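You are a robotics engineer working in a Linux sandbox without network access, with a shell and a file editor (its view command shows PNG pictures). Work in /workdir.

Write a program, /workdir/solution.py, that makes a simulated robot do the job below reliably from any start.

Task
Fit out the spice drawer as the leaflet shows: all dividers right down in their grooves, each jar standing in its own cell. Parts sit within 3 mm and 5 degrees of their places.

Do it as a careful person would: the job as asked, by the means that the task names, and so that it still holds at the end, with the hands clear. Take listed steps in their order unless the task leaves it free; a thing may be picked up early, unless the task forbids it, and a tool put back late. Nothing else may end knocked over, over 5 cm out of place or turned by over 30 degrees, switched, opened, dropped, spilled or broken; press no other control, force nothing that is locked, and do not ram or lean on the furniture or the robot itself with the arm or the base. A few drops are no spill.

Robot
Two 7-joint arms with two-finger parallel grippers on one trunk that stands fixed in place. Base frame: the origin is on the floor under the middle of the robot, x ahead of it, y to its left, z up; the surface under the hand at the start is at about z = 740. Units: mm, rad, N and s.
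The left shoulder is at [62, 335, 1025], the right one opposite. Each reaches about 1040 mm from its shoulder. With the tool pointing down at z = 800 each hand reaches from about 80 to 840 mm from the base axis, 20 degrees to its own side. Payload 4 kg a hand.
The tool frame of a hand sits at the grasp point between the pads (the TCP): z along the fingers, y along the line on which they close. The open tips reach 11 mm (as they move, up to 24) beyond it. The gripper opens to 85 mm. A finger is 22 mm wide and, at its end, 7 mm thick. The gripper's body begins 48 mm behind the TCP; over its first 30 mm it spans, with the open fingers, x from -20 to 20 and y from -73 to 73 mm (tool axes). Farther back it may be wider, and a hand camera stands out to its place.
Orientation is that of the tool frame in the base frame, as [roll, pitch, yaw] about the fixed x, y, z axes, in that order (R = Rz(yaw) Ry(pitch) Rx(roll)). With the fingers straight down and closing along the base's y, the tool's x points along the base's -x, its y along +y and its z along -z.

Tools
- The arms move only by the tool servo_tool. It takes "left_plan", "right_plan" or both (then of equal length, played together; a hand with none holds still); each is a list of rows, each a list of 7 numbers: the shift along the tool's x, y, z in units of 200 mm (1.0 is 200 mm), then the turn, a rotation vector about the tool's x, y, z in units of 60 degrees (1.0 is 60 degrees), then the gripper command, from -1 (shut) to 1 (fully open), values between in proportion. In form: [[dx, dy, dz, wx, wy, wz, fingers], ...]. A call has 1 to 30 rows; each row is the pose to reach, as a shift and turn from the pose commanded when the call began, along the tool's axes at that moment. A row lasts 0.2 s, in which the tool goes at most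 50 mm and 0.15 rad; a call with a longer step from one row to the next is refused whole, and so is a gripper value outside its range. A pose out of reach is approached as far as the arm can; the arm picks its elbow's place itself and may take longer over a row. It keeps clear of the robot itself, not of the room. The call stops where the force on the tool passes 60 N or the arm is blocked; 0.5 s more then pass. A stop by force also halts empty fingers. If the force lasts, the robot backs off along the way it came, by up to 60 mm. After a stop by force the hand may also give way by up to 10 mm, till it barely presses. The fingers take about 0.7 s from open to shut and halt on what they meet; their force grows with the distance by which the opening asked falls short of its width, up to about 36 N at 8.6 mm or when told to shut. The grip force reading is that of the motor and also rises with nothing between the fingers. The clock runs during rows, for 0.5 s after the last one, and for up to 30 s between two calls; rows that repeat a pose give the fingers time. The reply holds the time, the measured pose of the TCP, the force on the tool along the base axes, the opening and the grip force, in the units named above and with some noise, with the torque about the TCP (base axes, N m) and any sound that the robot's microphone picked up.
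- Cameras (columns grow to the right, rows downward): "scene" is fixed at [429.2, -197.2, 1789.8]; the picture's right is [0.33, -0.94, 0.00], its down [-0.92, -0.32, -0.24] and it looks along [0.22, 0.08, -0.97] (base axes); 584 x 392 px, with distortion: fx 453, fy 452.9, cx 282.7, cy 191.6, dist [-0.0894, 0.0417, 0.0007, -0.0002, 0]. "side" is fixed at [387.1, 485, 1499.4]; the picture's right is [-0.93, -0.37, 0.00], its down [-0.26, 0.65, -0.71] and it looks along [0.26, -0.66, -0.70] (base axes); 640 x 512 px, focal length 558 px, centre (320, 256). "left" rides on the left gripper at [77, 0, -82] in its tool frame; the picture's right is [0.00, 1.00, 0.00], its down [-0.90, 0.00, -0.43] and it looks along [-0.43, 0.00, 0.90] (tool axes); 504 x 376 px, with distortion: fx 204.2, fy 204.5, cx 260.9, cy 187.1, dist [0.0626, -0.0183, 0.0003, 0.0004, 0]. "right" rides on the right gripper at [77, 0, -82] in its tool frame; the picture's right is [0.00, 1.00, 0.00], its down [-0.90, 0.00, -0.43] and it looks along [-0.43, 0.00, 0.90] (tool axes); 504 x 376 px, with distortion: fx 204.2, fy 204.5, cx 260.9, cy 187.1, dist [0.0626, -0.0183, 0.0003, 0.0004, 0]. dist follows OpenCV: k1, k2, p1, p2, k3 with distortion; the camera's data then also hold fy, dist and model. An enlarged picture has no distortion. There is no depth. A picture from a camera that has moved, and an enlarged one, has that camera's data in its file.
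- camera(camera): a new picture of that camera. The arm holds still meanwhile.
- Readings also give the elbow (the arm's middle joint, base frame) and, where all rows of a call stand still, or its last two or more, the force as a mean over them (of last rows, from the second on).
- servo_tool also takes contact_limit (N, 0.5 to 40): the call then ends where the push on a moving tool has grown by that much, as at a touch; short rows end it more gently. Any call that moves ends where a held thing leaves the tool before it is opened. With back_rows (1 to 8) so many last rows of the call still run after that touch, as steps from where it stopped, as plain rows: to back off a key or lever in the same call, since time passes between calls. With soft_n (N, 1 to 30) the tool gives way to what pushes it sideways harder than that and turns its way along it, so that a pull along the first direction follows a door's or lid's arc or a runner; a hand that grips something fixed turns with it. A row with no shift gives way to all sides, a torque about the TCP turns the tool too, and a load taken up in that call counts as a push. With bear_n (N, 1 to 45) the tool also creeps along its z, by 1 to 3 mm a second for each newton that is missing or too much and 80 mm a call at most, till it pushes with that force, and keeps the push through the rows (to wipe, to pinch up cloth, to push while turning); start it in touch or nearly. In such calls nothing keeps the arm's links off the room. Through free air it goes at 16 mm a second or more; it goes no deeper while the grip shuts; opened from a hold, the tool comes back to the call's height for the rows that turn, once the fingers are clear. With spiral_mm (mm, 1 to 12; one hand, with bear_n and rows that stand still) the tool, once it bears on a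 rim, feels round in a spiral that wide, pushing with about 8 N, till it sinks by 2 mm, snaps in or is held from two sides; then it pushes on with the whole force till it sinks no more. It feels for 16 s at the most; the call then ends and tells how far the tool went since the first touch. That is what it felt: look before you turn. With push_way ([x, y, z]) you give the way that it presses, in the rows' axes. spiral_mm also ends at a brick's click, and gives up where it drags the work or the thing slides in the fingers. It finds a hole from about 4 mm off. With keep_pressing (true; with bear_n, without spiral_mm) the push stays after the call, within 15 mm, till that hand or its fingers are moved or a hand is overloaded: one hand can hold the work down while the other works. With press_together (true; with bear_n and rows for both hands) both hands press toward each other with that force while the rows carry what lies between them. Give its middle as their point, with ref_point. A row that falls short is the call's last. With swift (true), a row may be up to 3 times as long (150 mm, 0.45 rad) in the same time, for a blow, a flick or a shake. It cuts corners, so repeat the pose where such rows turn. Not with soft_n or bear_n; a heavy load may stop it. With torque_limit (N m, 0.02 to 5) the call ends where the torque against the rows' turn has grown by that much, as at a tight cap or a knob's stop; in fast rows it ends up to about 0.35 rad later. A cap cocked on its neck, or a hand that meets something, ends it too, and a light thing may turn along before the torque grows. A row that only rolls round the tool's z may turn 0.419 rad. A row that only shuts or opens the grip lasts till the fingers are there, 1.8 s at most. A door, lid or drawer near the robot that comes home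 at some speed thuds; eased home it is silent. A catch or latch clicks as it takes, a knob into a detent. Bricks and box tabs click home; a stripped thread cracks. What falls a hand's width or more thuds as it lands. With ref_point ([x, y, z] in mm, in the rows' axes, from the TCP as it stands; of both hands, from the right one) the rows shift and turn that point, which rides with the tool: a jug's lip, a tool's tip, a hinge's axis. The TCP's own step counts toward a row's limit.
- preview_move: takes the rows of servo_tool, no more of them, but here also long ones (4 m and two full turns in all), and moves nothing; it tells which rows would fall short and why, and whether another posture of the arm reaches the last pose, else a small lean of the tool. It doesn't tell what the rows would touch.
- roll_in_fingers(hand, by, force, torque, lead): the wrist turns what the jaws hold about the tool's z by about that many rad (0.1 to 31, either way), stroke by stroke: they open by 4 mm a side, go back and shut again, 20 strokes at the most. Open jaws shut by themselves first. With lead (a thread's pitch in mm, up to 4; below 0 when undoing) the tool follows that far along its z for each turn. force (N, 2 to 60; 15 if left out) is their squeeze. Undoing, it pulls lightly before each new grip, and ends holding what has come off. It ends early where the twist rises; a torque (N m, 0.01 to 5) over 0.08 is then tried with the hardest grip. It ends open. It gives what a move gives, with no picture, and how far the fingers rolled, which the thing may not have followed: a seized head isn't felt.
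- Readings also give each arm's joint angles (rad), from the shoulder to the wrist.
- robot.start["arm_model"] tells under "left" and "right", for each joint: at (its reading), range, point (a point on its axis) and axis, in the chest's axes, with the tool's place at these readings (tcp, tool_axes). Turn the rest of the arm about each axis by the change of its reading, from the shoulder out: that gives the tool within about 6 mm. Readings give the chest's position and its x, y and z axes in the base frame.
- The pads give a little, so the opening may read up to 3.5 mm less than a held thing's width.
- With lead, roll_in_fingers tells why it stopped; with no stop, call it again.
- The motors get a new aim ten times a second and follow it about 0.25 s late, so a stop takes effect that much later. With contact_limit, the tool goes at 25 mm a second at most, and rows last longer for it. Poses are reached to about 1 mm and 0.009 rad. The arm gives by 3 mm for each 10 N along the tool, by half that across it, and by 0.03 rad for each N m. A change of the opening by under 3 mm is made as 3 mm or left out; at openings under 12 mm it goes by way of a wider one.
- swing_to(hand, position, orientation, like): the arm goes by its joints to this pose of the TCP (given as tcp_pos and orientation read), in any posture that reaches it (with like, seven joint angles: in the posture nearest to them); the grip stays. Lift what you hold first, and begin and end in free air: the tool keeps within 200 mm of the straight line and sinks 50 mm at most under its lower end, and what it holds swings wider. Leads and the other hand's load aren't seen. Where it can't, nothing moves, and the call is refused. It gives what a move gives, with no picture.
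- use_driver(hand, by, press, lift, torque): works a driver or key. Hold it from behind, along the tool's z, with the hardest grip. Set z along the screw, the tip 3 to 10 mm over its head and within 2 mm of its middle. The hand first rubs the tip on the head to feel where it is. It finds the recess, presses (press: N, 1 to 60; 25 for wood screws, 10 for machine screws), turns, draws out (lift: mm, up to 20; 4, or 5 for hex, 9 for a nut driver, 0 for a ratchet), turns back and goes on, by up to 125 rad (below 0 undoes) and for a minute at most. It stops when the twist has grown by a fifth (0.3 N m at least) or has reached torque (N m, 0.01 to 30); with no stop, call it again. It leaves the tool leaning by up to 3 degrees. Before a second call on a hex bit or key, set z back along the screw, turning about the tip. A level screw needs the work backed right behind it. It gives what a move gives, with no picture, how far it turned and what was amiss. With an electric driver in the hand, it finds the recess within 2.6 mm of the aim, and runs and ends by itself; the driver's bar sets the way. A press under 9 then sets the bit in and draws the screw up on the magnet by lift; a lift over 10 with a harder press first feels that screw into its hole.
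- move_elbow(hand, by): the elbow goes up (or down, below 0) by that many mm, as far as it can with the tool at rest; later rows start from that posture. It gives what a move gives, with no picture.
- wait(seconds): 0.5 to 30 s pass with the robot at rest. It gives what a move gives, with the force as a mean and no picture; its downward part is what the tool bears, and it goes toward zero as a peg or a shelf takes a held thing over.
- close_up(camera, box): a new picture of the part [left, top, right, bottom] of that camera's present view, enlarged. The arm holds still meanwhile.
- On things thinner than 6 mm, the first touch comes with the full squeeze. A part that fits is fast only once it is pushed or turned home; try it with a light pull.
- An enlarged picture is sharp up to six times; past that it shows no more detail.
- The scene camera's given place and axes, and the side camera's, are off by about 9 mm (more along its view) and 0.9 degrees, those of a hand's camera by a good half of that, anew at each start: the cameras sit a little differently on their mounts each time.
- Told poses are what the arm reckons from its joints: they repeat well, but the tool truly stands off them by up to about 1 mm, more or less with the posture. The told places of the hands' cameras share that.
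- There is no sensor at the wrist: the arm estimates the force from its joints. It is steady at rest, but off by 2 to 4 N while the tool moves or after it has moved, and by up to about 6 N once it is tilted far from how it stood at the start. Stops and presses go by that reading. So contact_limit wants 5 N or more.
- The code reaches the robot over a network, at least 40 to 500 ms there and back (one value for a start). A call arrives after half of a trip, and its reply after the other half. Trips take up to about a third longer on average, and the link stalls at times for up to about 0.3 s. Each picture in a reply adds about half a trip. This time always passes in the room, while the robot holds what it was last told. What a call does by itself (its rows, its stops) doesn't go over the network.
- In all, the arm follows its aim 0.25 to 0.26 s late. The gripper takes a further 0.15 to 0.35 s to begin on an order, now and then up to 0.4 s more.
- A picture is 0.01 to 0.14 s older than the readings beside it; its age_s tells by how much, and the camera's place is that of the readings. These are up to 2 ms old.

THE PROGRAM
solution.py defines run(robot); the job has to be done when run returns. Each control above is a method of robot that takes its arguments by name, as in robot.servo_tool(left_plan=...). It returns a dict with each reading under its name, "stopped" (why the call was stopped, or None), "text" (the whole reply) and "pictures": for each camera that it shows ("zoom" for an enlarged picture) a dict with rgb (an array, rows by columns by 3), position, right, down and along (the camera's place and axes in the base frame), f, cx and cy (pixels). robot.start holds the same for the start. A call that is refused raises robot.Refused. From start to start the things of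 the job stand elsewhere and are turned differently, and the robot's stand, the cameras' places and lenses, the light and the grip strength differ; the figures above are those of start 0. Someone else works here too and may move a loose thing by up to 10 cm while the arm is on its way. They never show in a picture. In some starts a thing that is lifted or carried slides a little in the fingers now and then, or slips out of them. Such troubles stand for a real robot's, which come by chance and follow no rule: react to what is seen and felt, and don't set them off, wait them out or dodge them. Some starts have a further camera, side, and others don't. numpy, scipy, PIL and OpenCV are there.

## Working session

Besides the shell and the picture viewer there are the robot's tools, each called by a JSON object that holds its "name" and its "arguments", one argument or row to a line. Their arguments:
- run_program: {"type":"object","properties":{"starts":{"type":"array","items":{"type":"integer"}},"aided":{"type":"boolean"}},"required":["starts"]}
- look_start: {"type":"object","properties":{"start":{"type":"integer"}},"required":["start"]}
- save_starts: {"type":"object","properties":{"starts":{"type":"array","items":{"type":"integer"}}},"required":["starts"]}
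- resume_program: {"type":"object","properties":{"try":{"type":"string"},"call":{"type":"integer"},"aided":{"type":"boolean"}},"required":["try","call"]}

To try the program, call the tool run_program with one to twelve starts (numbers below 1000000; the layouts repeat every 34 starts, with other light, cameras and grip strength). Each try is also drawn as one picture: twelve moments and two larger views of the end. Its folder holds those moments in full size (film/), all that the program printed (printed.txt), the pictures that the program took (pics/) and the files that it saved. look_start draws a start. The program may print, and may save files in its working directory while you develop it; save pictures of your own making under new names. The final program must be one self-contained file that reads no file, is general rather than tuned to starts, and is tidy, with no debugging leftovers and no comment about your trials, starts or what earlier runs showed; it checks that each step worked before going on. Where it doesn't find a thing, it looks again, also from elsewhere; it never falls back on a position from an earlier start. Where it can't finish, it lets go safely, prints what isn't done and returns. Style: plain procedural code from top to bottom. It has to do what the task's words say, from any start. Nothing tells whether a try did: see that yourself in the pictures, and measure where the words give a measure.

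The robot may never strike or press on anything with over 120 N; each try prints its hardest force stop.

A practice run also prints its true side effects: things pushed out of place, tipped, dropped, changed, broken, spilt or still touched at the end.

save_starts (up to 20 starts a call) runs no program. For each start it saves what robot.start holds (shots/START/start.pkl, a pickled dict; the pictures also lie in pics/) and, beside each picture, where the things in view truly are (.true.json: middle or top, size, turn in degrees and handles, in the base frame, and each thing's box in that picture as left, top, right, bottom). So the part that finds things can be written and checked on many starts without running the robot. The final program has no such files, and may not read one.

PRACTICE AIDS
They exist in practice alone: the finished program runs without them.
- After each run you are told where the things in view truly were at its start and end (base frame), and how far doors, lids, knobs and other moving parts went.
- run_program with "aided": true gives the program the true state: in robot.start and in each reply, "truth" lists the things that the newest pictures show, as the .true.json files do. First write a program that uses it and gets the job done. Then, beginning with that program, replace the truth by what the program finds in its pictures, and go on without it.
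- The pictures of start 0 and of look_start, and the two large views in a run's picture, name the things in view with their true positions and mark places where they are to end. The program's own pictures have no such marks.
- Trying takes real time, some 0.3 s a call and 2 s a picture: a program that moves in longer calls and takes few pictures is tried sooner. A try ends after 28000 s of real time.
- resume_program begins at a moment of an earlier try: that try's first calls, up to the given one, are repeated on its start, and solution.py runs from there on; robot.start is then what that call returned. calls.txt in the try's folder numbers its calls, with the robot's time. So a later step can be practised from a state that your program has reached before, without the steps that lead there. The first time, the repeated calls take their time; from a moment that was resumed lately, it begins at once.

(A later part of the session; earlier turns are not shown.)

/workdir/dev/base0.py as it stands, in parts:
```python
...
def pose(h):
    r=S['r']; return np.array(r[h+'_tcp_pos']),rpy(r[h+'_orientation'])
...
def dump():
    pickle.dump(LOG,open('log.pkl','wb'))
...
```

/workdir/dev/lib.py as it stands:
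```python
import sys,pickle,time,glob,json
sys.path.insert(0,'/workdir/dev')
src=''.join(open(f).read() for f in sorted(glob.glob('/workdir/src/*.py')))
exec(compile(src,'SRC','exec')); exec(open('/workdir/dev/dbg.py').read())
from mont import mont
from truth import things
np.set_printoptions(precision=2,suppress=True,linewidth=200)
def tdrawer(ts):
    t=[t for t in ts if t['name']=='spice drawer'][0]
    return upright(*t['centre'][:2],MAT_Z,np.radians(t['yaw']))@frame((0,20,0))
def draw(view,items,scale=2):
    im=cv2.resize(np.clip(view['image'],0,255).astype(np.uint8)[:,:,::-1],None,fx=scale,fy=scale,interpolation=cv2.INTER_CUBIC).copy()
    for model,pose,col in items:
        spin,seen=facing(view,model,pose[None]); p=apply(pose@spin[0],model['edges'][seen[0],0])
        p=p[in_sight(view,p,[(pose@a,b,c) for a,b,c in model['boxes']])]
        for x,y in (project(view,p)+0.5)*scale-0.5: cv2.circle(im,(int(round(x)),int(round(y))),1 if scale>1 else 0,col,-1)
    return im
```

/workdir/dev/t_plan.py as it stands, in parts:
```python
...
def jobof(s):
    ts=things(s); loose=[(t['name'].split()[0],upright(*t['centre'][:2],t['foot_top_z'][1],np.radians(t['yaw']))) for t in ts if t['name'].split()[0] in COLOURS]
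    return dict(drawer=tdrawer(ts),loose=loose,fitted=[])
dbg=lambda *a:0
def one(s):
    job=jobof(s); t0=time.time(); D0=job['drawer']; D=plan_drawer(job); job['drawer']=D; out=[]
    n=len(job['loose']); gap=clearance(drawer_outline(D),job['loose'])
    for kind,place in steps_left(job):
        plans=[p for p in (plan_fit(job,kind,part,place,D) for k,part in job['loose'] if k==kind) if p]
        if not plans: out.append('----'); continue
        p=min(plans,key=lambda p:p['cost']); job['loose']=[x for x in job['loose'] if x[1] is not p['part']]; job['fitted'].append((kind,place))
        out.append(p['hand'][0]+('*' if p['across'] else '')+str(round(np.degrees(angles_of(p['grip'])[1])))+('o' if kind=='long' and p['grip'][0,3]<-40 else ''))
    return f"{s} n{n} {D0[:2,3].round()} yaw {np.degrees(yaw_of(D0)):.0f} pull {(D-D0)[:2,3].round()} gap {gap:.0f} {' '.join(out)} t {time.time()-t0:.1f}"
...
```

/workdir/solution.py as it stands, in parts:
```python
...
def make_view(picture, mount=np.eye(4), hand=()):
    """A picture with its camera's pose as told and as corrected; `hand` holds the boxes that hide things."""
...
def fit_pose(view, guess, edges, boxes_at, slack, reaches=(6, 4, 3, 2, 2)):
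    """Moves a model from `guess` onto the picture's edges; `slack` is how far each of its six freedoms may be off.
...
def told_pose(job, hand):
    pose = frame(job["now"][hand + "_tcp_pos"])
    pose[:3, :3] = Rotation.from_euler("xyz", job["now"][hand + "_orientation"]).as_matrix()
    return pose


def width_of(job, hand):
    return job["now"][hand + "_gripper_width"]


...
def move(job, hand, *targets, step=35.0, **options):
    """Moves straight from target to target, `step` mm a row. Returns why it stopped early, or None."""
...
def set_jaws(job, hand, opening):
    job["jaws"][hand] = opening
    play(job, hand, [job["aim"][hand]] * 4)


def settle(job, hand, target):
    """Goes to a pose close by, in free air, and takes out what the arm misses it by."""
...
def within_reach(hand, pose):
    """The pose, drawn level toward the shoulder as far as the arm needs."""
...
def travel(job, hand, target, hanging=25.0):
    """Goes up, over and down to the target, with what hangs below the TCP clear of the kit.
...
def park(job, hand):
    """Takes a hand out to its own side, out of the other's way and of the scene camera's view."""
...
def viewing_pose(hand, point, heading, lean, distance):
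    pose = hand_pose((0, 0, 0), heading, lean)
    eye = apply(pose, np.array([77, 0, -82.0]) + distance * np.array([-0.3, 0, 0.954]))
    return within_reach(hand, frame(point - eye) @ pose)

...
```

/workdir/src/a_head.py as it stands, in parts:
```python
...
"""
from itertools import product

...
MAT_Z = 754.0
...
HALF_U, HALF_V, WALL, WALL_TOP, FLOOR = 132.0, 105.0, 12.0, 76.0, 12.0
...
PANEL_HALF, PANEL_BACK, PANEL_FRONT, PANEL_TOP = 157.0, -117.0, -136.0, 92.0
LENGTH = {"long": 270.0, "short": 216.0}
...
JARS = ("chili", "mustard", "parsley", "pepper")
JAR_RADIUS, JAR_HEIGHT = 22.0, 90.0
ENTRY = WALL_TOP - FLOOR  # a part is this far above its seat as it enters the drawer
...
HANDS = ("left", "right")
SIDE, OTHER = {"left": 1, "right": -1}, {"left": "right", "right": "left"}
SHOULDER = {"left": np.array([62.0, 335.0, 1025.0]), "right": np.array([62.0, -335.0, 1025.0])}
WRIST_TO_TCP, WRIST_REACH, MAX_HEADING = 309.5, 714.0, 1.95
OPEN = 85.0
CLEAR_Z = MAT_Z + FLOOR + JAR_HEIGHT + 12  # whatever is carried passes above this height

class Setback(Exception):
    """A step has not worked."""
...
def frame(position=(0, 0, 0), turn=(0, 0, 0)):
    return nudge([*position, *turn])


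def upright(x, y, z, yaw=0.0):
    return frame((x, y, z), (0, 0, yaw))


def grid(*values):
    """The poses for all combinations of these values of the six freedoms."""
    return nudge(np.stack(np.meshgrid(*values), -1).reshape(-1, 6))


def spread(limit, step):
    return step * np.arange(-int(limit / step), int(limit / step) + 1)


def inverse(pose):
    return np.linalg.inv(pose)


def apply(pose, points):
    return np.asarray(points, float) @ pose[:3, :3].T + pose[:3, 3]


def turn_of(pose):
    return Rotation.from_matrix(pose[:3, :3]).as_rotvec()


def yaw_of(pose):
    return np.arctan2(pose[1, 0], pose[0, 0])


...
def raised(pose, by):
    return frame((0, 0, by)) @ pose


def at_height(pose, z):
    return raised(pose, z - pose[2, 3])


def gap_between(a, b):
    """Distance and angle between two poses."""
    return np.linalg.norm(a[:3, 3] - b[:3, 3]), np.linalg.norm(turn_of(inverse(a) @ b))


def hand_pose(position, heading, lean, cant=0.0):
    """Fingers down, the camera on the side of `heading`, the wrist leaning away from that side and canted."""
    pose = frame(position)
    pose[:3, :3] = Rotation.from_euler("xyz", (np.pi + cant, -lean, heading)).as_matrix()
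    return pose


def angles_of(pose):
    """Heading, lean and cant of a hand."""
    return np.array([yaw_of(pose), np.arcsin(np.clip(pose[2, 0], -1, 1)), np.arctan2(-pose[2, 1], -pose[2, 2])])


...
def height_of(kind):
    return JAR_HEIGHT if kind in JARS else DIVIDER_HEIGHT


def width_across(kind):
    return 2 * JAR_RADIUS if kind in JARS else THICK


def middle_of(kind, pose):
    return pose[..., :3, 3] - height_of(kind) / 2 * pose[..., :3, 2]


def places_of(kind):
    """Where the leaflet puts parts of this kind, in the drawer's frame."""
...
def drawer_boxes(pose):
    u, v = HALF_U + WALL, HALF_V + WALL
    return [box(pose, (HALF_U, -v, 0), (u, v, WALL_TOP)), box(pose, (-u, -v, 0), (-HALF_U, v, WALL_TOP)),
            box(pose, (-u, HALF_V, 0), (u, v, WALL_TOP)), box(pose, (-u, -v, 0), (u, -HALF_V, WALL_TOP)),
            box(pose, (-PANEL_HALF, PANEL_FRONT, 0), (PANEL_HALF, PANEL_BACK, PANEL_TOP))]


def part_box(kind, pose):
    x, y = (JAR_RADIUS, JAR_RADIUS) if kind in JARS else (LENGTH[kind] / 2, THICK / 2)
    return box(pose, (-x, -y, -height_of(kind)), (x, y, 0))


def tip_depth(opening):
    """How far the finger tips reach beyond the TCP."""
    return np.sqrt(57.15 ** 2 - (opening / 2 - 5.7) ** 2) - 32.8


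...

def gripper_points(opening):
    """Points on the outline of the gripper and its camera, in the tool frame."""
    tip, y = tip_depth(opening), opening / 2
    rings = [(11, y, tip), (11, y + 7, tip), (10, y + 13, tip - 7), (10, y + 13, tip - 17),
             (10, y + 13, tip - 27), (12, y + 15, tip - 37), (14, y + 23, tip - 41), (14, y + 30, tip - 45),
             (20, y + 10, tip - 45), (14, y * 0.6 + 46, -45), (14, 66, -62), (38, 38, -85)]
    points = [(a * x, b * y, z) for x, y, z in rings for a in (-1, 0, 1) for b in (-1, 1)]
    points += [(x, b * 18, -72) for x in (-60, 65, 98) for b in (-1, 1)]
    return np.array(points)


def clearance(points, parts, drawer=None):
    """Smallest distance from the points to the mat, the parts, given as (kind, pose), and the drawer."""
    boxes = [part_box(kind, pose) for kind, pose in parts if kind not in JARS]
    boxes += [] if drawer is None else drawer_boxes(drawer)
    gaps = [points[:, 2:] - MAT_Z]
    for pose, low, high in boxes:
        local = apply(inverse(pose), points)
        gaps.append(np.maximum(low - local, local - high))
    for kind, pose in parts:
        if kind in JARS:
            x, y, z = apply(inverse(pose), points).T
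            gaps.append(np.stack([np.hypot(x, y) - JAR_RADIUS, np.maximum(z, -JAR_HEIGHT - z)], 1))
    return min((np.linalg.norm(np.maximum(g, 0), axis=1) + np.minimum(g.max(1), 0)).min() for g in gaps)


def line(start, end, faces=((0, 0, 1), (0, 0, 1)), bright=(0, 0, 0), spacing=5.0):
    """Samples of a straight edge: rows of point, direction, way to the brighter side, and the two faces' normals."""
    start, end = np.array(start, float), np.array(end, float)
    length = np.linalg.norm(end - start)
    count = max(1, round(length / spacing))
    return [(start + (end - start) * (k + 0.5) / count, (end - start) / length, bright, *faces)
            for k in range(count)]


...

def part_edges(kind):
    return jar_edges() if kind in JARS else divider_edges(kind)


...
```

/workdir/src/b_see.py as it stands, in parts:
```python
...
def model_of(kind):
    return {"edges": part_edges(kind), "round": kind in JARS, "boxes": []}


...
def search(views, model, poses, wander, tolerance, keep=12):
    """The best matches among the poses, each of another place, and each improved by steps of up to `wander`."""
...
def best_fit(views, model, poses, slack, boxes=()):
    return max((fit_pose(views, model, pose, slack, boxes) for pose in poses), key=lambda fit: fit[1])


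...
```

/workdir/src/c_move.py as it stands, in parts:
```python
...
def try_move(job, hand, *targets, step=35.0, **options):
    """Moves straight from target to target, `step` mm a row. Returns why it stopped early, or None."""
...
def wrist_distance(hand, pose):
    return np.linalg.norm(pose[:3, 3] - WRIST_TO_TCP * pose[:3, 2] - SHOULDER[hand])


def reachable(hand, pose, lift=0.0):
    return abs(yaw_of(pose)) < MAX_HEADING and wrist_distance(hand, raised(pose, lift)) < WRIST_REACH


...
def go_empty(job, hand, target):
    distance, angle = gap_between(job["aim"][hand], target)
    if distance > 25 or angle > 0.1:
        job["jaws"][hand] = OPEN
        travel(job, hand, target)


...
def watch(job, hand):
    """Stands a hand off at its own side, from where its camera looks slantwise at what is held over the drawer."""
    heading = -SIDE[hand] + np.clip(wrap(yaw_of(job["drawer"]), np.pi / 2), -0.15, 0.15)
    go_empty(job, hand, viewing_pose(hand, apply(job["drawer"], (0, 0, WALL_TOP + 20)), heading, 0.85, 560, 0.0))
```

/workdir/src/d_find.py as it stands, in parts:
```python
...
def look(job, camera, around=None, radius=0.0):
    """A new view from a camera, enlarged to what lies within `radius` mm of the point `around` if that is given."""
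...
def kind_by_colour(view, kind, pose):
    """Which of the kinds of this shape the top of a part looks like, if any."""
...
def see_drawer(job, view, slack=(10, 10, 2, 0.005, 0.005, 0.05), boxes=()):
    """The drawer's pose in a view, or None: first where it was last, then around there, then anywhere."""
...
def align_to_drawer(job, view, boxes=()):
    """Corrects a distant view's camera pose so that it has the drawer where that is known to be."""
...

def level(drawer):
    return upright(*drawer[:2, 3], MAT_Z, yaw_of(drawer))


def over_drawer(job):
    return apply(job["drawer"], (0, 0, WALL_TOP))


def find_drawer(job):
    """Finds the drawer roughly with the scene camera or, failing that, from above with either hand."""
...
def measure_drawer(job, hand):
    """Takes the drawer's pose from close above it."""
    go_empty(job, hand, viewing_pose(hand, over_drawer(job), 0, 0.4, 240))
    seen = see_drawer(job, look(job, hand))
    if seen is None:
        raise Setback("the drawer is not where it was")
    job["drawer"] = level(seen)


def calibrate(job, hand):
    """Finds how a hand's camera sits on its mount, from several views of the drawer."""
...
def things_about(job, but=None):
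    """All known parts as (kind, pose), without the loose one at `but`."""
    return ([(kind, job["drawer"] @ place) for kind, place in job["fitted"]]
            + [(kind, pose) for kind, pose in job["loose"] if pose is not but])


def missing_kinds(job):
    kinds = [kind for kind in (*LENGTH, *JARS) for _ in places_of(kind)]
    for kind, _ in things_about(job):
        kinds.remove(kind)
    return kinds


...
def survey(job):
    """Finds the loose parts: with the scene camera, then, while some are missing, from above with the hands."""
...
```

```bash
cd /workdir && python3 - <<'E'
s=open('src/a_head.py').read()
a=s.index('def gripper_points'); b=s.index('def clearance')
s=s[:a]+'''def gripper_points(opening):
    """Points on the outline of the gripper and its camera, in the tool frame."""
    tip, y = tip_depth(opening), opening / 2
    rings = np.array([(11, y, tip), (11, y + 7, tip), (10, y + 13, tip - 7), (10, y + 13, tip - 22),
                      (12, y + 14, tip - 37), (14, y + 29, tip - 45), (14, y + 32, tip - 51),
                      (14, 0.6 * y + 45, -50), (14, 0.2 * y + 62, -64), (38, 38, -85), (42, 42, -130)])
    rings = [*rings, *(rings[1:] + rings[:-1]) / 2, (20, y + 12, tip - 42), (20, 30, -50)]
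    points = [(a * x, b * y, z) for x, y, z in rings for a in (-1, 0, 1) for b in (-1, 1)]
    return np.array(points + list(product((-60, 65, 98), (-18, 18), [-72])))


'''+s[b:]
a=s.index('def clearance'); b=s.index('def line(')
s=s[:a]+'''def clearance(points, parts, drawer=None):
    """Smallest distance from the points to the mat, the parts, given as (kind, pose), and the drawer."""
    solids = [(*part_box(kind, pose), kind in JARS) for kind, pose in parts]
    solids += [(*wall, False) for wall in ([] if drawer is None else drawer_boxes(drawer))]
    if not solids:
        return points[:, 2].min() - MAT_Z
    poses, low, high, is_round = map(np.array, zip(*solids))
    local = (points - poses[:, None, :3, 3]) @ poses[:, :3, :3]
    gaps = np.maximum(low[:, None] - local, local - high[:, None])
    gaps[is_round, :, 0] = np.linalg.norm(local[is_round, :, :2], axis=2) - JAR_RADIUS
    gaps[is_round, :, 1] = -JAR_RADIUS
    gaps = np.linalg.norm(np.maximum(gaps, 0), axis=2) + np.minimum(gaps.max(2), 0)
    return min(gaps.min(), points[:, 2].min() - MAT_Z)


'''+s[b:]
open('src/a_head.py','w').write(s)
E
cat > src/e_plan.py <<'E'


# ---------------------------------------------------------------- planning

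def grips_on(kind):
    """Ways to hold a part from above, the best first, each as its cost and the tool's pose in the part's frame."""
    offsets = {"long": {0: 0, -54: 9, 54: 9, -27: 7, 27: 7, -76: 18, 76: 18},
               "short": {27: 0, -27: 2, -81: 18, 81: 18}}.get(kind, {0: 0})
    sinks = {19: 0, 13: 5} if kind in JARS else {24: 0, 16: 5, 11: 14}
    leans = {10: 9, 15: 4, 20: 0, 25: 3, 30: 8, 35: 15, 40: 23, 45: 33}
    grips = []
    for lean, sink, offset in product(leans, sinks, offsets):
        angle = np.radians(lean)
        tips = hand_pose((offset + sink * np.tan(angle) / 2, 0, -sink), 0, angle)
        grips.append((leans[lean] + sinks[sink] + offsets[offset],
                      tips @ frame((0, 0, -tip_depth(width_across(kind))))))
    return sorted(grips, key=lambda grip: grip[0])


def turns_of(kind):
    """The turns about its upright that leave a part's shape as it is."""
    return grid(0, 0, 0, 0, 0, np.radians(np.arange(0, 360, 15 if kind in JARS else 180)))


def best_turn(hand, kind, grip, poses, parts, drawer, opened_by):
    """The cost and the one of a part's equal poses in which a grip suits the hand best, or None."""
    tools = poses @ grip
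    points = np.concatenate([gripper_points(width_across(kind) + more) for more in (0, opened_by)])
    lift = max(CLEAR_Z + height_of(kind) - poses[0, 2, 3], 20)
    costs = 0.02 * wrist_distance(hand, tools) + np.abs(yaw_of(tools))
    best = None
    for index in np.argsort(costs):
        if reachable(hand, tools[index], lift) and (best is None or costs[index] < best[0]):
            room = clearance(apply(tools[index], points), parts, drawer)
            cost = costs[index] + 4 * max(0, 5.5 - room)
            if room > 1.5 and (best is None or cost < best[0]):
                best = cost, poses[index]
    return best


def plan_fit(job, kind, part, place, hands=HANDS):
    """The easiest way to take a part to its place, or None."""
    drawer, others, best = job["drawer"], things_about(job, part), None
    starts, seats = part @ turns_of(kind), drawer @ place @ turns_of(kind)
    for (cost, grip), hand in product(grips_on(kind), hands):
        across = SIDE[hand] * (part - drawer)[1, 3] < -60
        cost += 12 * across
        if best is None or cost + 20 < best["cost"]:
            put = best_turn(hand, kind, grip, seats, others, drawer, 8)
            pick = put and best_turn(hand, kind, grip, starts, others, drawer, PICK_PLAY)
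            if pick and (best is None or cost + put[0] + pick[0] < best["cost"]):
                best = {"cost": cost + put[0] + pick[0], "hand": hand, "across": across, "kind": kind, "grip": grip,
                        "part": part, "pick": pick[1], "goal": inverse(drawer) @ put[1]}
    return best


def plan_step(job, kind, place):
    """The easiest way to fill a place with any loose part of its kind, or None."""
    plans = [plan_fit(job, kind, part, place) for name, part in job["loose"] if name == kind]
    return min(filter(None, plans), key=lambda plan: plan["cost"], default=None)


def steps_left(job):
    """The places that are still empty, in the leaflet's order."""
    return [(kind, place) for kind in KINDS for place in places_of(kind)
            if not any(name == kind and np.allclose(seat, place) for name, seat in job["fitted"])]


def cost_of_rest(job):
    """The cost of the hardest step that is left, and much more for each step that can't be done."""
    job, costs, hopeless = {**job, "fitted": list(job["fitted"])}, [0], 0
    for kind, place in steps_left(job):
        plan = plan_step(job, kind, place)
        hopeless += plan is None
        if plan:
            costs.append(plan["cost"])
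            job["loose"] = [(name, pose) for name, pose in job["loose"] if pose is not plan["part"]]
            job["fitted"].append((kind, place))
    return max(costs) + 100 * hopeless


def drawer_outline(drawer):
    along = np.linspace(-1, 1, 13)
    points = [*product(along * (HALF_U + WALL), [HALF_V + WALL]), *product((-HALF_U - WALL, HALF_U + WALL), along * HALF_V),
              *product(along * PANEL_HALF, (PANEL_BACK, PANEL_FRONT)), (0, PANEL_FRONT - 22)]
    return apply(drawer, [(x, y, 45) for x, y in points])


def plan_drawer(job):
    """Where the drawer should stand for the rest of the job: as it is, or nearer the robot and between the racks."""
    cost, best = cost_of_rest(job), job["drawer"]
    for distance in range(0, 136, 15):
        if cost < 50 + 0.1 * distance:
            break
        stands = [frame((-distance, aside, 0)) @ job["drawer"] for aside in (0, -10, 10, -20, 20, -30, 30)]
        stand = max(stands, key=lambda pose: min(clearance(drawer_outline(pose), job["loose"]), 32))
        if gap_between(stand, job["drawer"])[0] > 12 and stand[0, 3] > job["home"][0, 3] - 140:
            trial = cost_of_rest({**job, "drawer": stand}) + 6 + 0.1 * distance
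            if trial < cost:
                cost, best = trial, stand
    return best
E
python3 - <<'E'
s=open('/workdir/src/a_head.py').read()
s=s.replace('return np.arctan2(pose[1, 0], pose[0, 0])','return np.arctan2(pose[..., 1, 0], pose[..., 0, 0])')
s=s.replace('JAR_RADIUS, JAR_HEIGHT = 22','KINDS = (*LENGTH, *JARS)\nJAR_RADIUS, JAR_HEIGHT = 22').replace('OPEN = 85.0','OPEN, PICK_PLAY = 85.0, 11.0  # the jaws go down over a part this much wider than it is')
s=s.replace('from itertools import product','from functools import lru_cache\nfrom itertools import product').replace('def gripper_points','@lru_cache\ndef gripper_points').replace('def part_edges','@lru_cache\ndef part_edges')
open('/workdir/src/a_head.py','w').write(s)
s=open('/workdir/src/e_plan.py').read().replace('def grips_on','@lru_cache\ndef grips_on'); open('/workdir/src/e_plan.py','w').write(s)
s=open('/workdir/src/c_move.py').read().replace('return np.linalg.norm(pose[:3, 3] - WRIST_TO_TCP * pose[:3, 2] - SHOULDER[hand])','return np.linalg.norm(pose[..., :3, 3] - WRIST_TO_TCP * pose[..., :3, 2] - SHOULDER[hand], axis=-1)'); open('/workdir/src/c_move.py','w').write(s)
s=open('/workdir/src/d_find.py').read().replace('(*LENGTH, *JARS)','KINDS'); open('/workdir/src/d_find.py','w').write(s)
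s=open('/workdir/dev/t_plan.py').read()
s=s.replace('loose=loose,fitted=[])','home=tdrawer(ts),loose=loose,fitted=[])').replace('plan_fit(job,kind,part,place,D)','plan_fit(job,kind,part,place)').replace("Pool(4)","Pool(2)")
s=s.replace("+('o' if kind=='long' and p['grip'][0,3]<-40 else ''))","+(lambda t: f'({t[0]:.0f},{-t[2]:.0f})' if p['cost']>45 else '')(apply(p['grip'],(0,0,tip_depth(width_across(kind))))))")
open('/workdir/dev/t_plan.py','w').write(s)
E
cd dev && time python3 t_plan.py
```

```text
0 n11 [ 609. -132.] yaw -2 pull [0. 0.] gap 39 l20 l20 l20 r20 r20 r20 r20 l20 l20 l20 l20 t 0.4
1 n11 [ 724. -100.] yaw -89 pull [-45.   0.] gap 39 r*20 l25 l20 r20 r20 r20 r20 l20 l25 l30 l35 t 1.4
2 n11 [690. -87.] yaw -79 pull [0. 0.] gap 17 l25 l20 l20 r20 r20 r20 r20 l20 l25 l30 l35 t 0.4
3 n11 [690.  10.] yaw 174 pull [-15.   0.] gap 43 l20 l20 l20 r30 r20 r20 r20 l30 l20 l20 l20 t 0.7
4 n11 [ 688. -155.] yaw 96 pull [-45. -20.] gap 33 l20 l20 l25 r20 r20 r20 r20 l25 l20 l20 l20 t 1.8
5 n11 [558. -31.] yaw -93 pull [0. 0.] gap 29 l20 l20 l20 r20 r20 r20 r20 l20 l20 l20 l20 t 0.3
6 n11 [715. -17.] yaw -88 pull [-30.   0.] gap 39 l25 l20 l20 r20 r20 r20 r20 l20 l20 l25 l30 t 0.8
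7 n11 [713. -93.] yaw -91 pull [-45.   0.] gap 41 r*20 l20 l20 r20 r20 r20 r20 l20 l25 l30 l35 t 1.5
8 n11 [713. -50.] yaw -89 pull [-30.   0.] gap 40 l30 l20 l20 r20 r20 r20 r20 l20 l25 l30 l35 t 1.1
9 n11 [ 675. -112.] yaw -90 pull [0. 0.] gap 40 r*20 l25 l20 r20 r20 r20 r20 l20 l30 l35 r*20 t 0.5
10 n11 [627. -81.] yaw 175 pull [0. 0.] gap 19 l20 l20 l20 r20 r20 r20 r20 l30 l25 l20 l20 t 0.4
11 n11 [608.  17.] yaw 2 pull [  0. -20.] gap 39 l20 l20 l20 r20 r20 r20 r20 l20 l20 l20 l20 t 1.4
12 n11 [772. -76.] yaw -86 pull [-90.   0.] gap 45 l35 l20 l20 r20 r20 r20 r20 l20 l25 l30 l35 t 2.1
13 n11 [ 706. -103.] yaw -9 pull [-15.   0.] gap 38 l20 l20 l30 r20 r20 r20 r25 l20 l20 l20 l20 t 0.7
14 n11 [737. -65.] yaw -4 pull [-60. -20.] gap 38 l20 l20 l20 r20 r20 r20 r25 l20 l20 l20 l20 t 2.2
15 n11 [ 720. -106.] yaw -89 pull [-45.   0.] gap 38 r*20 l25 l20 r20 r20 r20 r20 l20 l25 l30 l35 t 1.4
16 n11 [ 735. -160.] yaw -89 pull [-60.   0.] gap 42 r*20 l25 l20 r20 r20 r20 r20 l25 l30 l35 r*20 t 1.8
17 n11 [711. -76.] yaw -87 pull [-30.   0.] gap 38 l30 l20 l20 r20 r20 r20 r20 l20 l25 l30 l35 t 1.4
18 n11 [752. -15.] yaw -89 pull [-60.   0.] gap 43 l30 l20 l20 r20 r20 r20 r20 l20 l25 l30 l30 t 1.8
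19 n11 [660. -26.] yaw -91 pull [0. 0.] gap 26 l30 l20 l20 r20 r20 r20 r20 l25 l20 l25 l30 t 0.6
20 n11 [ 659. -121.] yaw -89 pull [0. 0.] gap 39 r*20 l20 l20 r20 r20 r20 r20 l20 l25 l30 l35 t 0.5
21 n11 [591. -15.] yaw 85 pull [0. 0.] gap 29 l20 l20 l20 r20 r20 r20 r20 l20 l20 l20 l20 t 0.3
22 n11 [ 619. -112.] yaw -91 pull [0. 0.] gap 22 l25 l20 l20 r20 r20 r20 r20 l20 l20 l25 l30 t 0.7
23 n11 [ 624. -123.] yaw -167 pull [0. 0.] gap 32 l30 l20 l20 r20 r20 r20 r20 l35 l30 l25 l20 t 0.4
24 n11 [668. -88.] yaw -89 pull [0. 0.] gap 40 r*20 l20 l15 r20 r20 r20 r20 l20 l25 l30 l35 t 0.5
25 n11 [ 540. -119.] yaw 172 pull [0. 0.] gap 37 l20 l20 l20 r20 r20 r20 r20 l25 l20 l20 l20 t 0.2
26 n11 [755. -48.] yaw -91 pull [-90.   0.] gap 45 l25 l20 l20 r20 r20 r20 r20 l20 l20 l25 l30 t 2.7
27 n11 [684.  41.] yaw -91 pull [0. 0.] gap 40 l30 l20 l20 r20 r20 r20 r20 l25 l20 l25 l25 t 0.4
28 n11 [606. -22.] yaw 88 pull [0. 0.] gap 34 l20 l20 l20 r20 r20 r20 r20 l20 l20 l20 l20 t 0.4
29 n11 [727. -55.] yaw -87 pull [-45.   0.] gap 38 l30 l20 l20 r20 r20 r20 r20 l20 l25 l30 l35 t 1.3
30 n11 [ 604. -147.] yaw -89 pull [0. 0.] gap 40 l25 l20 l20 r20 r20 r20 r20 l20 l20 l25 l30 t 0.4
31 n11 [665. -93.] yaw -89 pull [0. 0.] gap 40 l35 l20 l20 r20 r20 r20 r20 l20 l25 l30 l35 t 0.5
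32 n11 [623. -78.] yaw -90 pull [0. 0.] gap 40 l20 l20 l20 r20 r20 r20 r20 l25 l20 l20 l25 t 0.3
33 n11 [690. -86.] yaw -173 pull [-45.   0.] gap 45 l20 l20 l20 r25 r20 r20 r20 l35(5,13) l30 l20 l20 t 1.3
real	0m17.101s
user	0m32.867s
sys	0m0.119s
```

```bash
cd /workdir && python3 - <<'E'
s=open('src/d_find.py').read()
s=s.replace('''def level(drawer):
    return upright(*drawer[:2, 3], MAT_Z, yaw_of(drawer))
''','''def level(drawer):
    x, y, rim = apply(drawer, (0, 0, WALL_TOP))
    return upright(x, y, np.clip(rim - WALL_TOP, MAT_Z - 2.5, MAT_Z + 2.5), yaw_of(drawer))
''')
s+='''

def look_closely(job, hand, part):
    """Measures a loose part, and those that stand by it, with the hand's camera. Returns the part's new pose."""
    view, hidden, found = look(job, hand), drawer_boxes(job["drawer"]), None
    for index, (kind, pose) in enumerate(job["loose"]):
        if pose is part or kind in JARS and gap_between(pose, part)[0] < 130:
            model = model_of(kind)
            guesses = search([view], model, pose @ grid(spread(9, 3), spread(9, 3), 0, 0, 0, spread(0.03, 0.015)),
                             np.array([3, 2, 0, 0, 0, 0.01]), 3, keep=4)
            boxes = hidden + [part_box(*other) for other in things_about(job, pose) if other[0] not in JARS]
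            seen, share = best_fit([view], model, guesses, (4, 4, 0.7, 0.003, 0.003, 0.02), boxes)
            dbg_part(job, "close" if pose is part else "  by", kind, seen, share)  #DBG
            if share > 0.5 and kind_by_colour(view, kind, seen) == kind:
                job["loose"][index] = kind, at_height(seen, pose[2, 3])
                found = job["loose"][index][1] if pose is part else found
    if found is None:
        raise Setback("a part is not where it was")
    return found


def measure_held(job, hand):
    """Measures the drawer, and how the part sits in the fingers over it, with the cameras of both hands."""
    (kind, held), tool = job["held"], told_pose(job, hand)
    own, hidden = look(job, hand), [part_box(kind, tool @ held)]
    drawer = see_drawer(job, own, boxes=hidden)
    if drawer is None:
        raise Setback("the drawer is not where it was")
    job["drawer"] = level(drawer)
    watch(job, OTHER[hand])
    slantwise = look(job, OTHER[hand], (over_drawer(job) + middle_of(kind, tool @ held)) / 2, 250)
    if not align_to_drawer(job, slantwise, hidden):
        raise Setback("the other hand does not see the drawer")
    views, model = [own, slantwise], model_of(kind)
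    hidden = drawer_boxes(job["drawer"]) + [part_box(*thing) for thing in things_about(job)]
    pads = frame(apply(inverse(held), (0, 0, 10)))
    slips = pads @ grid(spread(12, 4), 0, np.arange(-24, 9, 4), 0, spread(0.6, 0.035), 0) @ inverse(pads)
    guesses = search(views, model, tool @ held @ slips, np.array([3, 0.5, 3, 0, 0.02, 0.004]), 4, keep=6)
    slack = (3, 1, 3, 0.003, 0.03, 0.008)
    kept, moved = fit_pose(views, model, tool @ held, slack, hidden), best_fit(views, model, guesses, slack, hidden)
    pose, share = moved if moved[1] > kept[1] + 0.03 else kept
    dbg_held(job, hand, kind, tool @ held, pose, kept[1], moved[1])  #DBG
    if share < 0.45:
        raise Setback("it is not clear how the part sits in the fingers")
    job["held"] = kind, inverse(tool) @ pose
    return pose
'''
open('src/d_find.py','w').write(s)
E
cat > src/g_job.py <<'E'


# ---------------------------------------------------------------- the drawer

def plan_push(job, way):
    """The hand, its pose and its opening with which two fingers against a wall slide the drawer along `way`."""
    sides = [job["drawer"] @ upright(0, 0, WALL_TOP - 15, quarter * np.pi / 2) for quarter in range(4)]
    ahead = int(np.argmax([side[:3, 0] @ way for side in sides]))
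    behind = (ahead + 2) % 4
    inner, opening = (HALF_V, OPEN) if ahead % 2 else (HALF_U, 52.0)
    outer = -PANEL_FRONT if behind == 3 else inner + WALL
    options = []
    for hand, face, lean, flip in product(HANDS, (inner, -outer), (0, 0.15, 0.3), (0, np.pi)):
        pose = sides[ahead] @ hand_pose((face - 11 - 15 * lean - PUSH_GAP, 0, 0), flip, lean)
        pose = pose @ frame((0, 0, -tip_depth(opening)))
        ends = pose, frame(way) @ pose
        room = min(clearance(apply(pose, gripper_points(opening)), things_about(job), job["drawer"]),
                   clearance(apply(ends[1], gripper_points(opening)), job["loose"]))
        if room > 3 and all(reachable(hand, end, 40) for end in ends):
            options.append((wrist_distance(hand, pose) + 400 * lean + 100 * (face < 0), hand, pose, opening))
    if not options:
        raise Setback("no hand can slide the drawer")
    return min(options, key=lambda option: option[0])[1:] + (sides[ahead][:3, 0],)


def slide_drawer(job, stand, tolerance):
    """Slides the drawer over the mat to within `tolerance` of a stand."""
    for _ in range(5):
        way = (stand - job["drawer"])[:3, 3] * (1, 1, 0)
        if np.linalg.norm(way) < tolerance:
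            return
        hand, pose, opening, ahead = plan_push(job, way)
        along = way @ ahead * ahead
        aside = (way - along) * min(1, 0.3 * np.linalg.norm(along) / (np.linalg.norm(way - along) + 1e-6))
        park(job, OTHER[hand])
        before = job["drawer"]
        measure_drawer(job, hand)
        if gap_between(before, job["drawer"])[0] < 4:
            go_empty(job, hand, raised(pose, 40))
            set_jaws(job, hand, opening)
            if not try_move(job, hand, pose, step=10, contact_limit=10):
                touching = frame((PUSH_GAP + 1) * ahead) @ pose
                try_move(job, hand, touching, frame(along + aside) @ touching, step=5, contact_limit=30)
                move(job, hand, frame(-5 * ahead) @ told_pose(job, hand))
                job["drawer"] = frame((told_pose(job, hand) - pose)[:3, 3] * (1, 1, 0)) @ job["drawer"]
            move(job, hand, within_reach(hand, raised(job["aim"][hand], 60)), step=15)
            measure_drawer(job, hand)
    raise Setback("the drawer does not slide to where it should")


# ---------------------------------------------------------------- fitting a part

def is_holding(job, hand):
    return job["held"] is not None and -3.6 < width_of(job, hand) - width_across(job["held"][0]) < 3


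def pick_up(job, plan, place):
    """Takes a loose part and lifts it clear. Returns the plan as it is after a close look at the part."""
    hand, kind = plan["hand"], plan["kind"]
    (park if plan["across"] else watch)(job, OTHER[hand])
    go_empty(job, hand, within_reach(hand, raised(plan["pick"] @ plan["grip"], 110)))
    plan = plan_fit(job, kind, look_closely(job, hand, plan["part"]), place, [hand])
    if plan is None:
        raise Setback("there is no room to take the part")
    tool = plan["pick"] @ plan["grip"]
    dbg_plan(job, plan)  #DBG
    go_empty(job, hand, within_reach(hand, raised(tool, 110)))
    set_jaws(job, hand, width_across(kind) + PICK_PLAY)
    settle(job, hand, raised(tool, 45))
    part = look_closely(job, hand, plan["part"])
    if gap_between(part, plan["part"])[0] > 4:
        raise Setback("the part has moved")
    tool = frame(tool[:3, 1] * ((part - plan["part"])[:3, 3] @ tool[:3, 1])) @ tool
    move(job, hand, tool, step=10, contact_limit=10)
    set_jaws(job, hand, 0)
    shift = (inverse(told_pose(job, hand)) @ tool)[:3, 3] * (1, 0, 1)
    job["held"], job["holder"], job["taken_from"] = (kind, frame(shift) @ inverse(plan["grip"])), hand, plan["pick"]
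    if not is_holding(job, hand):
        raise Setback("the fingers have missed the part")
    job["loose"] = [(name, pose) for name, pose in job["loose"] if pose is not part]
    move(job, hand, raised(tool, 25), step=12)
    return plan


def seat_for(job, hand, goal):
    """The hand's pose at which the part, as it now sits in the fingers, is home."""
    kind, held = job["held"]
    seat = job["drawer"] @ goal @ inverse(held)
    room = clearance(apply(seat, gripper_points(width_across(kind))), things_about(job), job["drawer"])
    if room < -1 or abs(yaw_of(seat)) > MAX_HEADING + 0.5 or wrist_distance(hand, raised(seat, ENTRY)) > WRIST_REACH + 12:
        raise Setback("the part cannot be put in as it is held")
    return seat


def line_up(job, hand, goal):
    """Brings the held part exactly over its place, just above the drawer's rim."""
    kind, was_close = job["held"][0], False
    ends = [(end * LENGTH.get(kind, 0) / 2, 0, -height_of(kind)) for end in (-1, 1)]
    for _ in range(6):
        pose = measure_held(job, hand)
        seat = seat_for(job, hand, goal)
        miss = np.abs(apply(inverse(job["drawer"] @ goal) @ pose, ends) - ends)
        job["aim"][hand] = told_pose(job, hand)
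        if miss[:, :2].max() > 8:
            high = raised(seat, CLEAR_Z - MAT_Z - FLOOR)
            move(job, hand, raised(job["aim"][hand], max(0, CLEAR_Z - apply(pose, ends)[:, 2].min())), high, step=20)
            was_close = False
            continue
        corners = (apply(job["held"][1], ends) @ frame(turn=(0, angles_of(seat)[1], 0))[:3, :3].T)
        settle(job, hand, raised(seat, ENTRY + 7), apply(job["held"][1], ends))
        if was_close:
            return
        was_close = True
    raise Setback("the part does not come to rest over its place")


def press_home(job, hand, seat):
    """Pushes the held part down until it bears. Returns whether it is then home."""
    for aside in (0, 0, 1, -1):
        across = frame(aside * seat[:3, 1])
        try_move(job, hand, across @ raised(seat, -9), step=5, contact_limit=13)
        short_by = (told_pose(job, hand) - seat)[2, 3]
        dbg("  pressed", short_by)  #DBG
        if short_by < 1.8 or not is_holding(job, hand):
            break
    return short_by < 2.5 and is_holding(job, hand)


def put_in(job, hand, goal):
    """Lowers the held part into its place, checking that it has entered before it is pushed on."""
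    kind = job["held"][0]
    for _ in range(4):
        line_up(job, hand, goal)
        try_move(job, hand, raised(job["aim"][hand], -19 if kind in LENGTH else -27), step=2.5, contact_limit=20)
        pose = measure_held(job, hand)
        offset = inverse(job["drawer"] @ goal) @ pose
        dbg("  mouth", six(offset))  #DBG
        if offset[2, 3] < ENTRY - 4 and np.linalg.norm(offset[:2, 3]) < 4 and offset[2, 2] > np.cos(0.035):
            job["aim"][hand] = told_pose(job, hand)
            seat = seat_for(job, hand, goal)
            if press_home(job, hand, seat):
                return
        rise = job["drawer"][2, 3] + FLOOR + ENTRY + 25 - (told_pose(job, hand) @ job["held"][1])[2, 3] + height_of(kind)
        move(job, hand, raised(told_pose(job, hand), rise), step=10)
    raise Setback("the part does not go home")


def let_go(job, hand):
    """Opens the jaws a little and draws them up off the part."""
    move(job, hand, raised(told_pose(job, hand), 0.5))
    set_jaws(job, hand, width_of(job, hand) + 9)
    job["held"] = None
    move(job, hand, raised(job["aim"][hand], 40), step=15)


def misfit(job, views, kind, place):
    """How far a part is from its place in these views, in mm at its worst end; infinite if it doesn't show there."""
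    model, want = model_of(kind), job["drawer"] @ place
    model["edges"] = model["edges"][model["edges"][:, 0, 2] > (-25 if kind in JARS else -1)]
    hidden = drawer_boxes(job["drawer"]) + [part_box(name, job["drawer"] @ seat) for name, seat in job["fitted"]
                                            if not np.allclose(seat, place)]
    slack = (2, 2, 3, 0.003, 0.003, 0.003) if kind in JARS else (0.5, 0.5, 3, 0.003, 0.02, 0.003)
    pose, share = fit_pose(views, model, want, slack, hidden)
    ends = [(end * LENGTH.get(kind, 0) / 2, 0, 0) for end in (-1, 1)]
    off = np.abs(apply(inverse(want) @ pose, ends) - ends).max()
    dbg("  misfit", kind, six(inverse(want) @ pose), share, kind_by_colour(views[0], kind, pose))  #DBG
    return off if share > 0.5 and kind_by_colour(views[0], kind, pose) == kind else np.inf


def drawer_views(job, hand):
    """Two views of the drawer and what is in it: from above by this hand, and slantwise by the other."""
    watch(job, OTHER[hand])
    views = [measure_drawer(job, hand), look(job, OTHER[hand], over_drawer(job), 230)]
    if not align_to_drawer(job, views[1]):
        raise Setback("the other hand does not see the drawer")
    return views


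def fit_part(job, kind, place):
    """Fills one place with a loose part of its kind."""
    plan = plan_step(job, kind, place)
    if plan is None:
        raise Setback(f"no {kind} part can be taken to its place")
    job["tag"] = "pick " + kind  #DBG
    plan = pick_up(job, plan, place)
    hand = plan["hand"]
    seat = seat_for(job, hand, plan["goal"])
    hanging = (seat - job["drawer"] @ place)[2, 3] + height_of(kind)
    job["tag"] = "held " + kind  #DBG
    travel(job, hand, at_height(seat, CLEAR_Z + hanging), hanging)
    put_in(job, hand, plan["goal"])
    let_go(job, hand)
    job["tag"] = "after " + kind  #DBG
    if misfit(job, drawer_views(job, hand), kind, place) > 3:
        raise Setback(f"the {kind} part does not sit in its place")
    job["fitted"].append((kind, place))
    dbg_seated(job, kind, place)  #DBG


def new_job(robot):
    job = {"robot": robot, "now": robot.start, "jaws": dict.fromkeys(HANDS, OPEN), "drawer": None, "home": None,
           "mount": dict.fromkeys((*HANDS, "scene"), np.eye(4)), "calibrated": set(), "fitted": [], "loose": [],
           "held": None, "lens": {camera: make_view(robot.start["pictures"][camera]) for camera in (*HANDS, "scene")}}
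    job["aim"] = {hand: told_pose(job, hand) for hand in HANDS}
    for hand in HANDS:
        job["lens"][hand]["pose"] = inverse(job["aim"][hand]) @ job["lens"][hand]["pose"]
    return job
E
python3 - <<'E'
s=open('/workdir/src/d_find.py').read()
s=s.replace('''    """Takes the drawer's pose from close above it."""
    go_empty(job, hand, viewing_pose(hand, over_drawer(job), 0, 0.4, 240))
    seen = see_drawer(job, look(job, hand))
    if seen is None:
        raise Setback("the drawer is not where it was")
    job["drawer"] = level(seen)
''','''    """Takes the drawer's pose from close above it. Returns the view."""
    go_empty(job, hand, viewing_pose(hand, over_drawer(job), 0, 0.4, 240))
    view = look(job, hand)
    seen = see_drawer(job, view)
    if seen is None:
        raise Setback("the drawer is not where it was")
    job["drawer"] = level(seen)
    return view
''')
open('/workdir/src/d_find.py','w').write(s)
s=open('/workdir/src/g_job.py').read()
s=s.replace('''        corners = (apply(job["held"][1], ends) @ frame(turn=(0, angles_of(seat)[1], 0))[:3, :3].T)
''','')
open('/workdir/src/g_job.py','w').write(s)
s=open('/workdir/src/a_head.py').read()
s=s.replace('CLEAR_Z =','PUSH_GAP = 7.0\nCLEAR_Z =',1)
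open('/workdir/src/a_head.py','w').write(s)
E
cat > dev/dbg.py <<'E'

import pickle
LOG, SEEN = [], {}
def dbg(*a):
    print(*[np.round(x, 2).tolist() if isinstance(x, (np.ndarray, float, np.floating)) else x for x in a])
def six(p):
    return np.r_[p[:3, 3], np.degrees(turn_of(p))]
def dbg_move(job, hand, poses, options):
    r = job["now"]; p = told_pose(job, hand); e = inverse(poses[-1]) @ p
    extra = {k: v for k, v in r.items() if k not in job["robot"].start and "joints allow" not in k and "mean force" not in k and "stopped" not in k and k not in ("pictures", "truth")}
    dbg("   mv", hand[0], r["time"], np.round(p[:3, 3], 1), "hlc", np.round(np.degrees(angles_of(p))).astype(int), "err", np.round(p[:3, 3] - poses[-1][:3, 3], 1), np.round(turn_of(e) * 1000).astype(int), "F", r[hand + "_contact_force"], "w", r[hand + "_gripper_width"], options.get("contact_limit", ""), (r["stopped"] or "")[:70], str(extra or "")[:200])
    if "truth" in r: job["truth"] = r["truth"]; dbg_track(job)
def dbg_pic(job, camera, picture, reply):
    if "truth" in reply: job["truth"] = reply["truth"]; dbg_track(job)
    LOG.append(dict(camera=camera, pic=picture, time=job["now"]["time"], tag=job.get("tag"), truth=reply.get("truth"), mount=job["mount"].get(camera), tool={h: told_pose(job, h) for h in HANDS}, width={h: width_of(job, h) for h in HANDS}, drawer=job.get("drawer"), fitted=list(job["fitted"]), loose=list(job["loose"]), held=job.get("held"), holder=job.get("holder")))
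    print("   pic", len(LOG) - 1, camera, job.get("tag"))
def dbg_dump():
    pickle.dump(LOG, open("log.pkl", "wb"))
def true_near(job, kind, c):
    ts = [t for t in job.get("truth") or [] if t["name"].startswith(kind)]
    return min(ts, key=lambda t: np.linalg.norm(t["centre"] - c), default=None)
def true_err(job, kind, pose):
    t = true_near(job, kind, middle_of(kind, pose))
    if t is None: return ""
    return "true " + str(np.round((t["centre"] - middle_of(kind, pose)) @ pose[:3, :3], 1).tolist()) + f" tilt {t['tilt']}"
def dbg_drawer(job, pose, share):
    if pose is None: return dbg("  drawer none")
    t = [t for t in job.get("truth") or [] if t["name"] == "spice drawer"]
    err = six(inverse(upright(*t[0]["centre"][:2], MAT_Z, np.radians(t[0]["yaw"])) @ frame((0, 20, 0))) @ pose) if t else ""
    dbg("  drawer", share, "vs last", np.round(six(inverse(job["drawer"]) @ pose), 1) if job["drawer"] is not None else "", "vs true", np.round(err, 1) if t else "")
def dbg_part(job, what, kind, pose, share):
    dbg(" ", what, kind, np.round(six(pose), 1), share, true_err(job, kind, pose))
def dbg_held(job, hand, kind, was, pose, kept, moved):
    dbg("  held", kind, "change", np.round(six(inverse(was) @ pose), 1), kept, moved, true_err(job, kind, pose))
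def dbg_plan(job, plan):
    dbg("==", plan["kind"], plan["hand"], "cost", plan["cost"], "tips", np.round(apply(plan["grip"], (0, 0, tip_depth(width_across(plan["kind"]))))), "lean", round(np.degrees(angles_of(plan["grip"])[1])))
def dbg_seated(job, kind, place):
    dbg("SEATED", kind, job["now"]["time"], true_err(job, kind, job["drawer"] @ place))
def dbg_track(job):
    held = job.get("held")
    for t in job["truth"]:
        c = np.array(t["centre"], float)
        if held and t["name"].startswith(held[0]):
            want = told_pose(job, job["holder"]) @ held[1] @ frame((0, 0, -height_of(held[0]) / 2))
            if np.linalg.norm(want[:3, 3] - c) < 30:
                d = apply(inverse(want), c); tilt = np.degrees(np.arccos(min(1, want[2, 2])))
                if np.linalg.norm(d) > 3.5 or abs(t["tilt"] - tilt) > 2: dbg("   !INHAND", t["name"], np.round(d, 1), "tilt", t["tilt"])
                SEEN.setdefault(t["name"], []).append(c)
                continue
        old = SEEN.setdefault(t["name"], [])
        if not any(np.linalg.norm(o - c) < 3.5 for o in old):
            if old and (("divider" not in t["name"]) or len(old) >= (3 if "long" in t["name"] else 4)): dbg("   !CHANGED", t["name"], t["centre"], "yaw", t["yaw"], "tilt", t["tilt"], t["foot_top_z"], "from", min(old, key=lambda o: np.linalg.norm(o - c)))
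            old.append(c)
E
cat > dev/run2.py <<'E'

def run(robot):
    job = new_job(robot)
    job["truth"] = robot.start.get("truth")
    try:
        job["tag"] = "find"; find_drawer(job)
        job["tag"] = "calib"
        for hand in HANDS: calibrate(job, hand)
        job["home"] = job["drawer"]
        job["tag"] = "survey"; survey(job)
        dbg("missing", missing_kinds(job))
        job["tag"] = "slide"; stand = plan_drawer(job); dbg("STAND", (stand - job["drawer"])[:2, 3]); slide_drawer(job, stand, 8)
        setbacks = 0
        while steps_left(job):
            try:
                fit_part(job, *steps_left(job)[0])
            except Setback as e:
                print("SETBACK", job["now"]["time"], e); setbacks += 1
                if job["held"] or setbacks > 3 or "sit in" in str(e): raise
                hand = min(HANDS, key=lambda h: job["aim"][h][2, 3]); move(job, hand, within_reach(hand, raised(job["aim"][hand], 60)))
                find_drawer(job); measure_drawer(job, "left"); survey(job)
        job["tag"] = "back"
        if gap_between(job["home"], job["drawer"])[0] > 35: slide_drawer(job, job["home"], 25)
        for hand in HANDS: park(job, hand)
        print("DONE")
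    except Setback as e:
        print("TROUBLE", e)
        if not (job["held"] and is_holding(job, job["holder"])):
            job["held"] = None; job["tag"] = "drop"
            for hand in sorted(HANDS, key=lambda h: job["aim"][h][2, 3]): try_move(job, hand, within_reach(hand, raised(job["aim"][hand], 60))); park(job, hand)
            look(job, "scene", over_drawer(job), 500)
        print([t for t in job["truth"] or [] if t["tilt"]])
    finally:
        dbg_dump(); print(" " * 3000)
E
cat > mk.sh <<'E'
#!/bin/sh
cd /workdir && cat src/*.py dev/dbg.py ${1:+dev/$1} > solution.py && python3 -c "import solution" && wc -l solution.py
E
chmod +x mk.sh; ./mk.sh run2.py
```

```text
1254 solution.py
```

{"name": "run_program", "arguments": {
  "starts": [14],
  "aided": true
}}

```text
start 14: the program ran to its end; ended at 573 s after 301 calls; force stops 0; side effects: none; picture: runs/011_start14/film.png
truly, at the start (base frame, mm): spice drawer middle [736.0, -85.0, 800.0], turned -4.0 degrees; long divider middle [726.0, 79.0, 782.0], turned 0.0 degrees; long divider middle [727.0, 122.0, 782.0], turned 0.0 degrees; long divider middle [727.0, 165.0, 782.0], turned 0.0 degrees; short divider middle [723.0, -321.0, 782.0], turned 0.0 degrees; short divider middle [722.0, -364.0, 782.0], turned 0.0 degrees; short divider middle [722.0, -407.0, 782.0], turned 0.0 degrees; short divider middle [722.0, -450.0, 782.0], turned 0.0 degrees; chili jar middle [841.0, 230.0, 799.0], turned -110.0 degrees; mustard jar middle [765.0, 231.0, 799.0], turned -98.0 degrees; parsley jar middle [689.0, 231.0, 799.0], turned -86.0 degrees; pepper jar middle [613.0, 232.0, 799.0], turned -74.0 degrees
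truly, at the end (base frame, mm): spice drawer middle [680.0, -100.0, 800.0], turned -3.0 degrees; long divider middle [681.0, -80.0, 794.0], turned -3.0 degrees; long divider middle [684.0, -26.0, 794.0], turned -3.0 degrees; long divider middle [679.0, -134.0, 794.0], turned -3.0 degrees; short divider middle [600.0, -76.0, 794.0], turned 87.0 degrees; short divider middle [654.0, -79.0, 794.0], turned 87.0 degrees; short divider middle [708.0, -81.0, 794.0], turned 87.0 degrees; short divider middle [762.0, -85.0, 794.0], turned 87.0 degrees; chili jar middle [579.0, 6.0, 811.0], turned -129.0 degrees; mustard jar middle [765.0, 231.0, 799.0], turned -98.0 degrees; parsley jar middle [689.0, 231.0, 799.0], turned -86.0 degrees; pepper jar middle [613.0, 232.0, 799.0], turned -74.0 degrees
```

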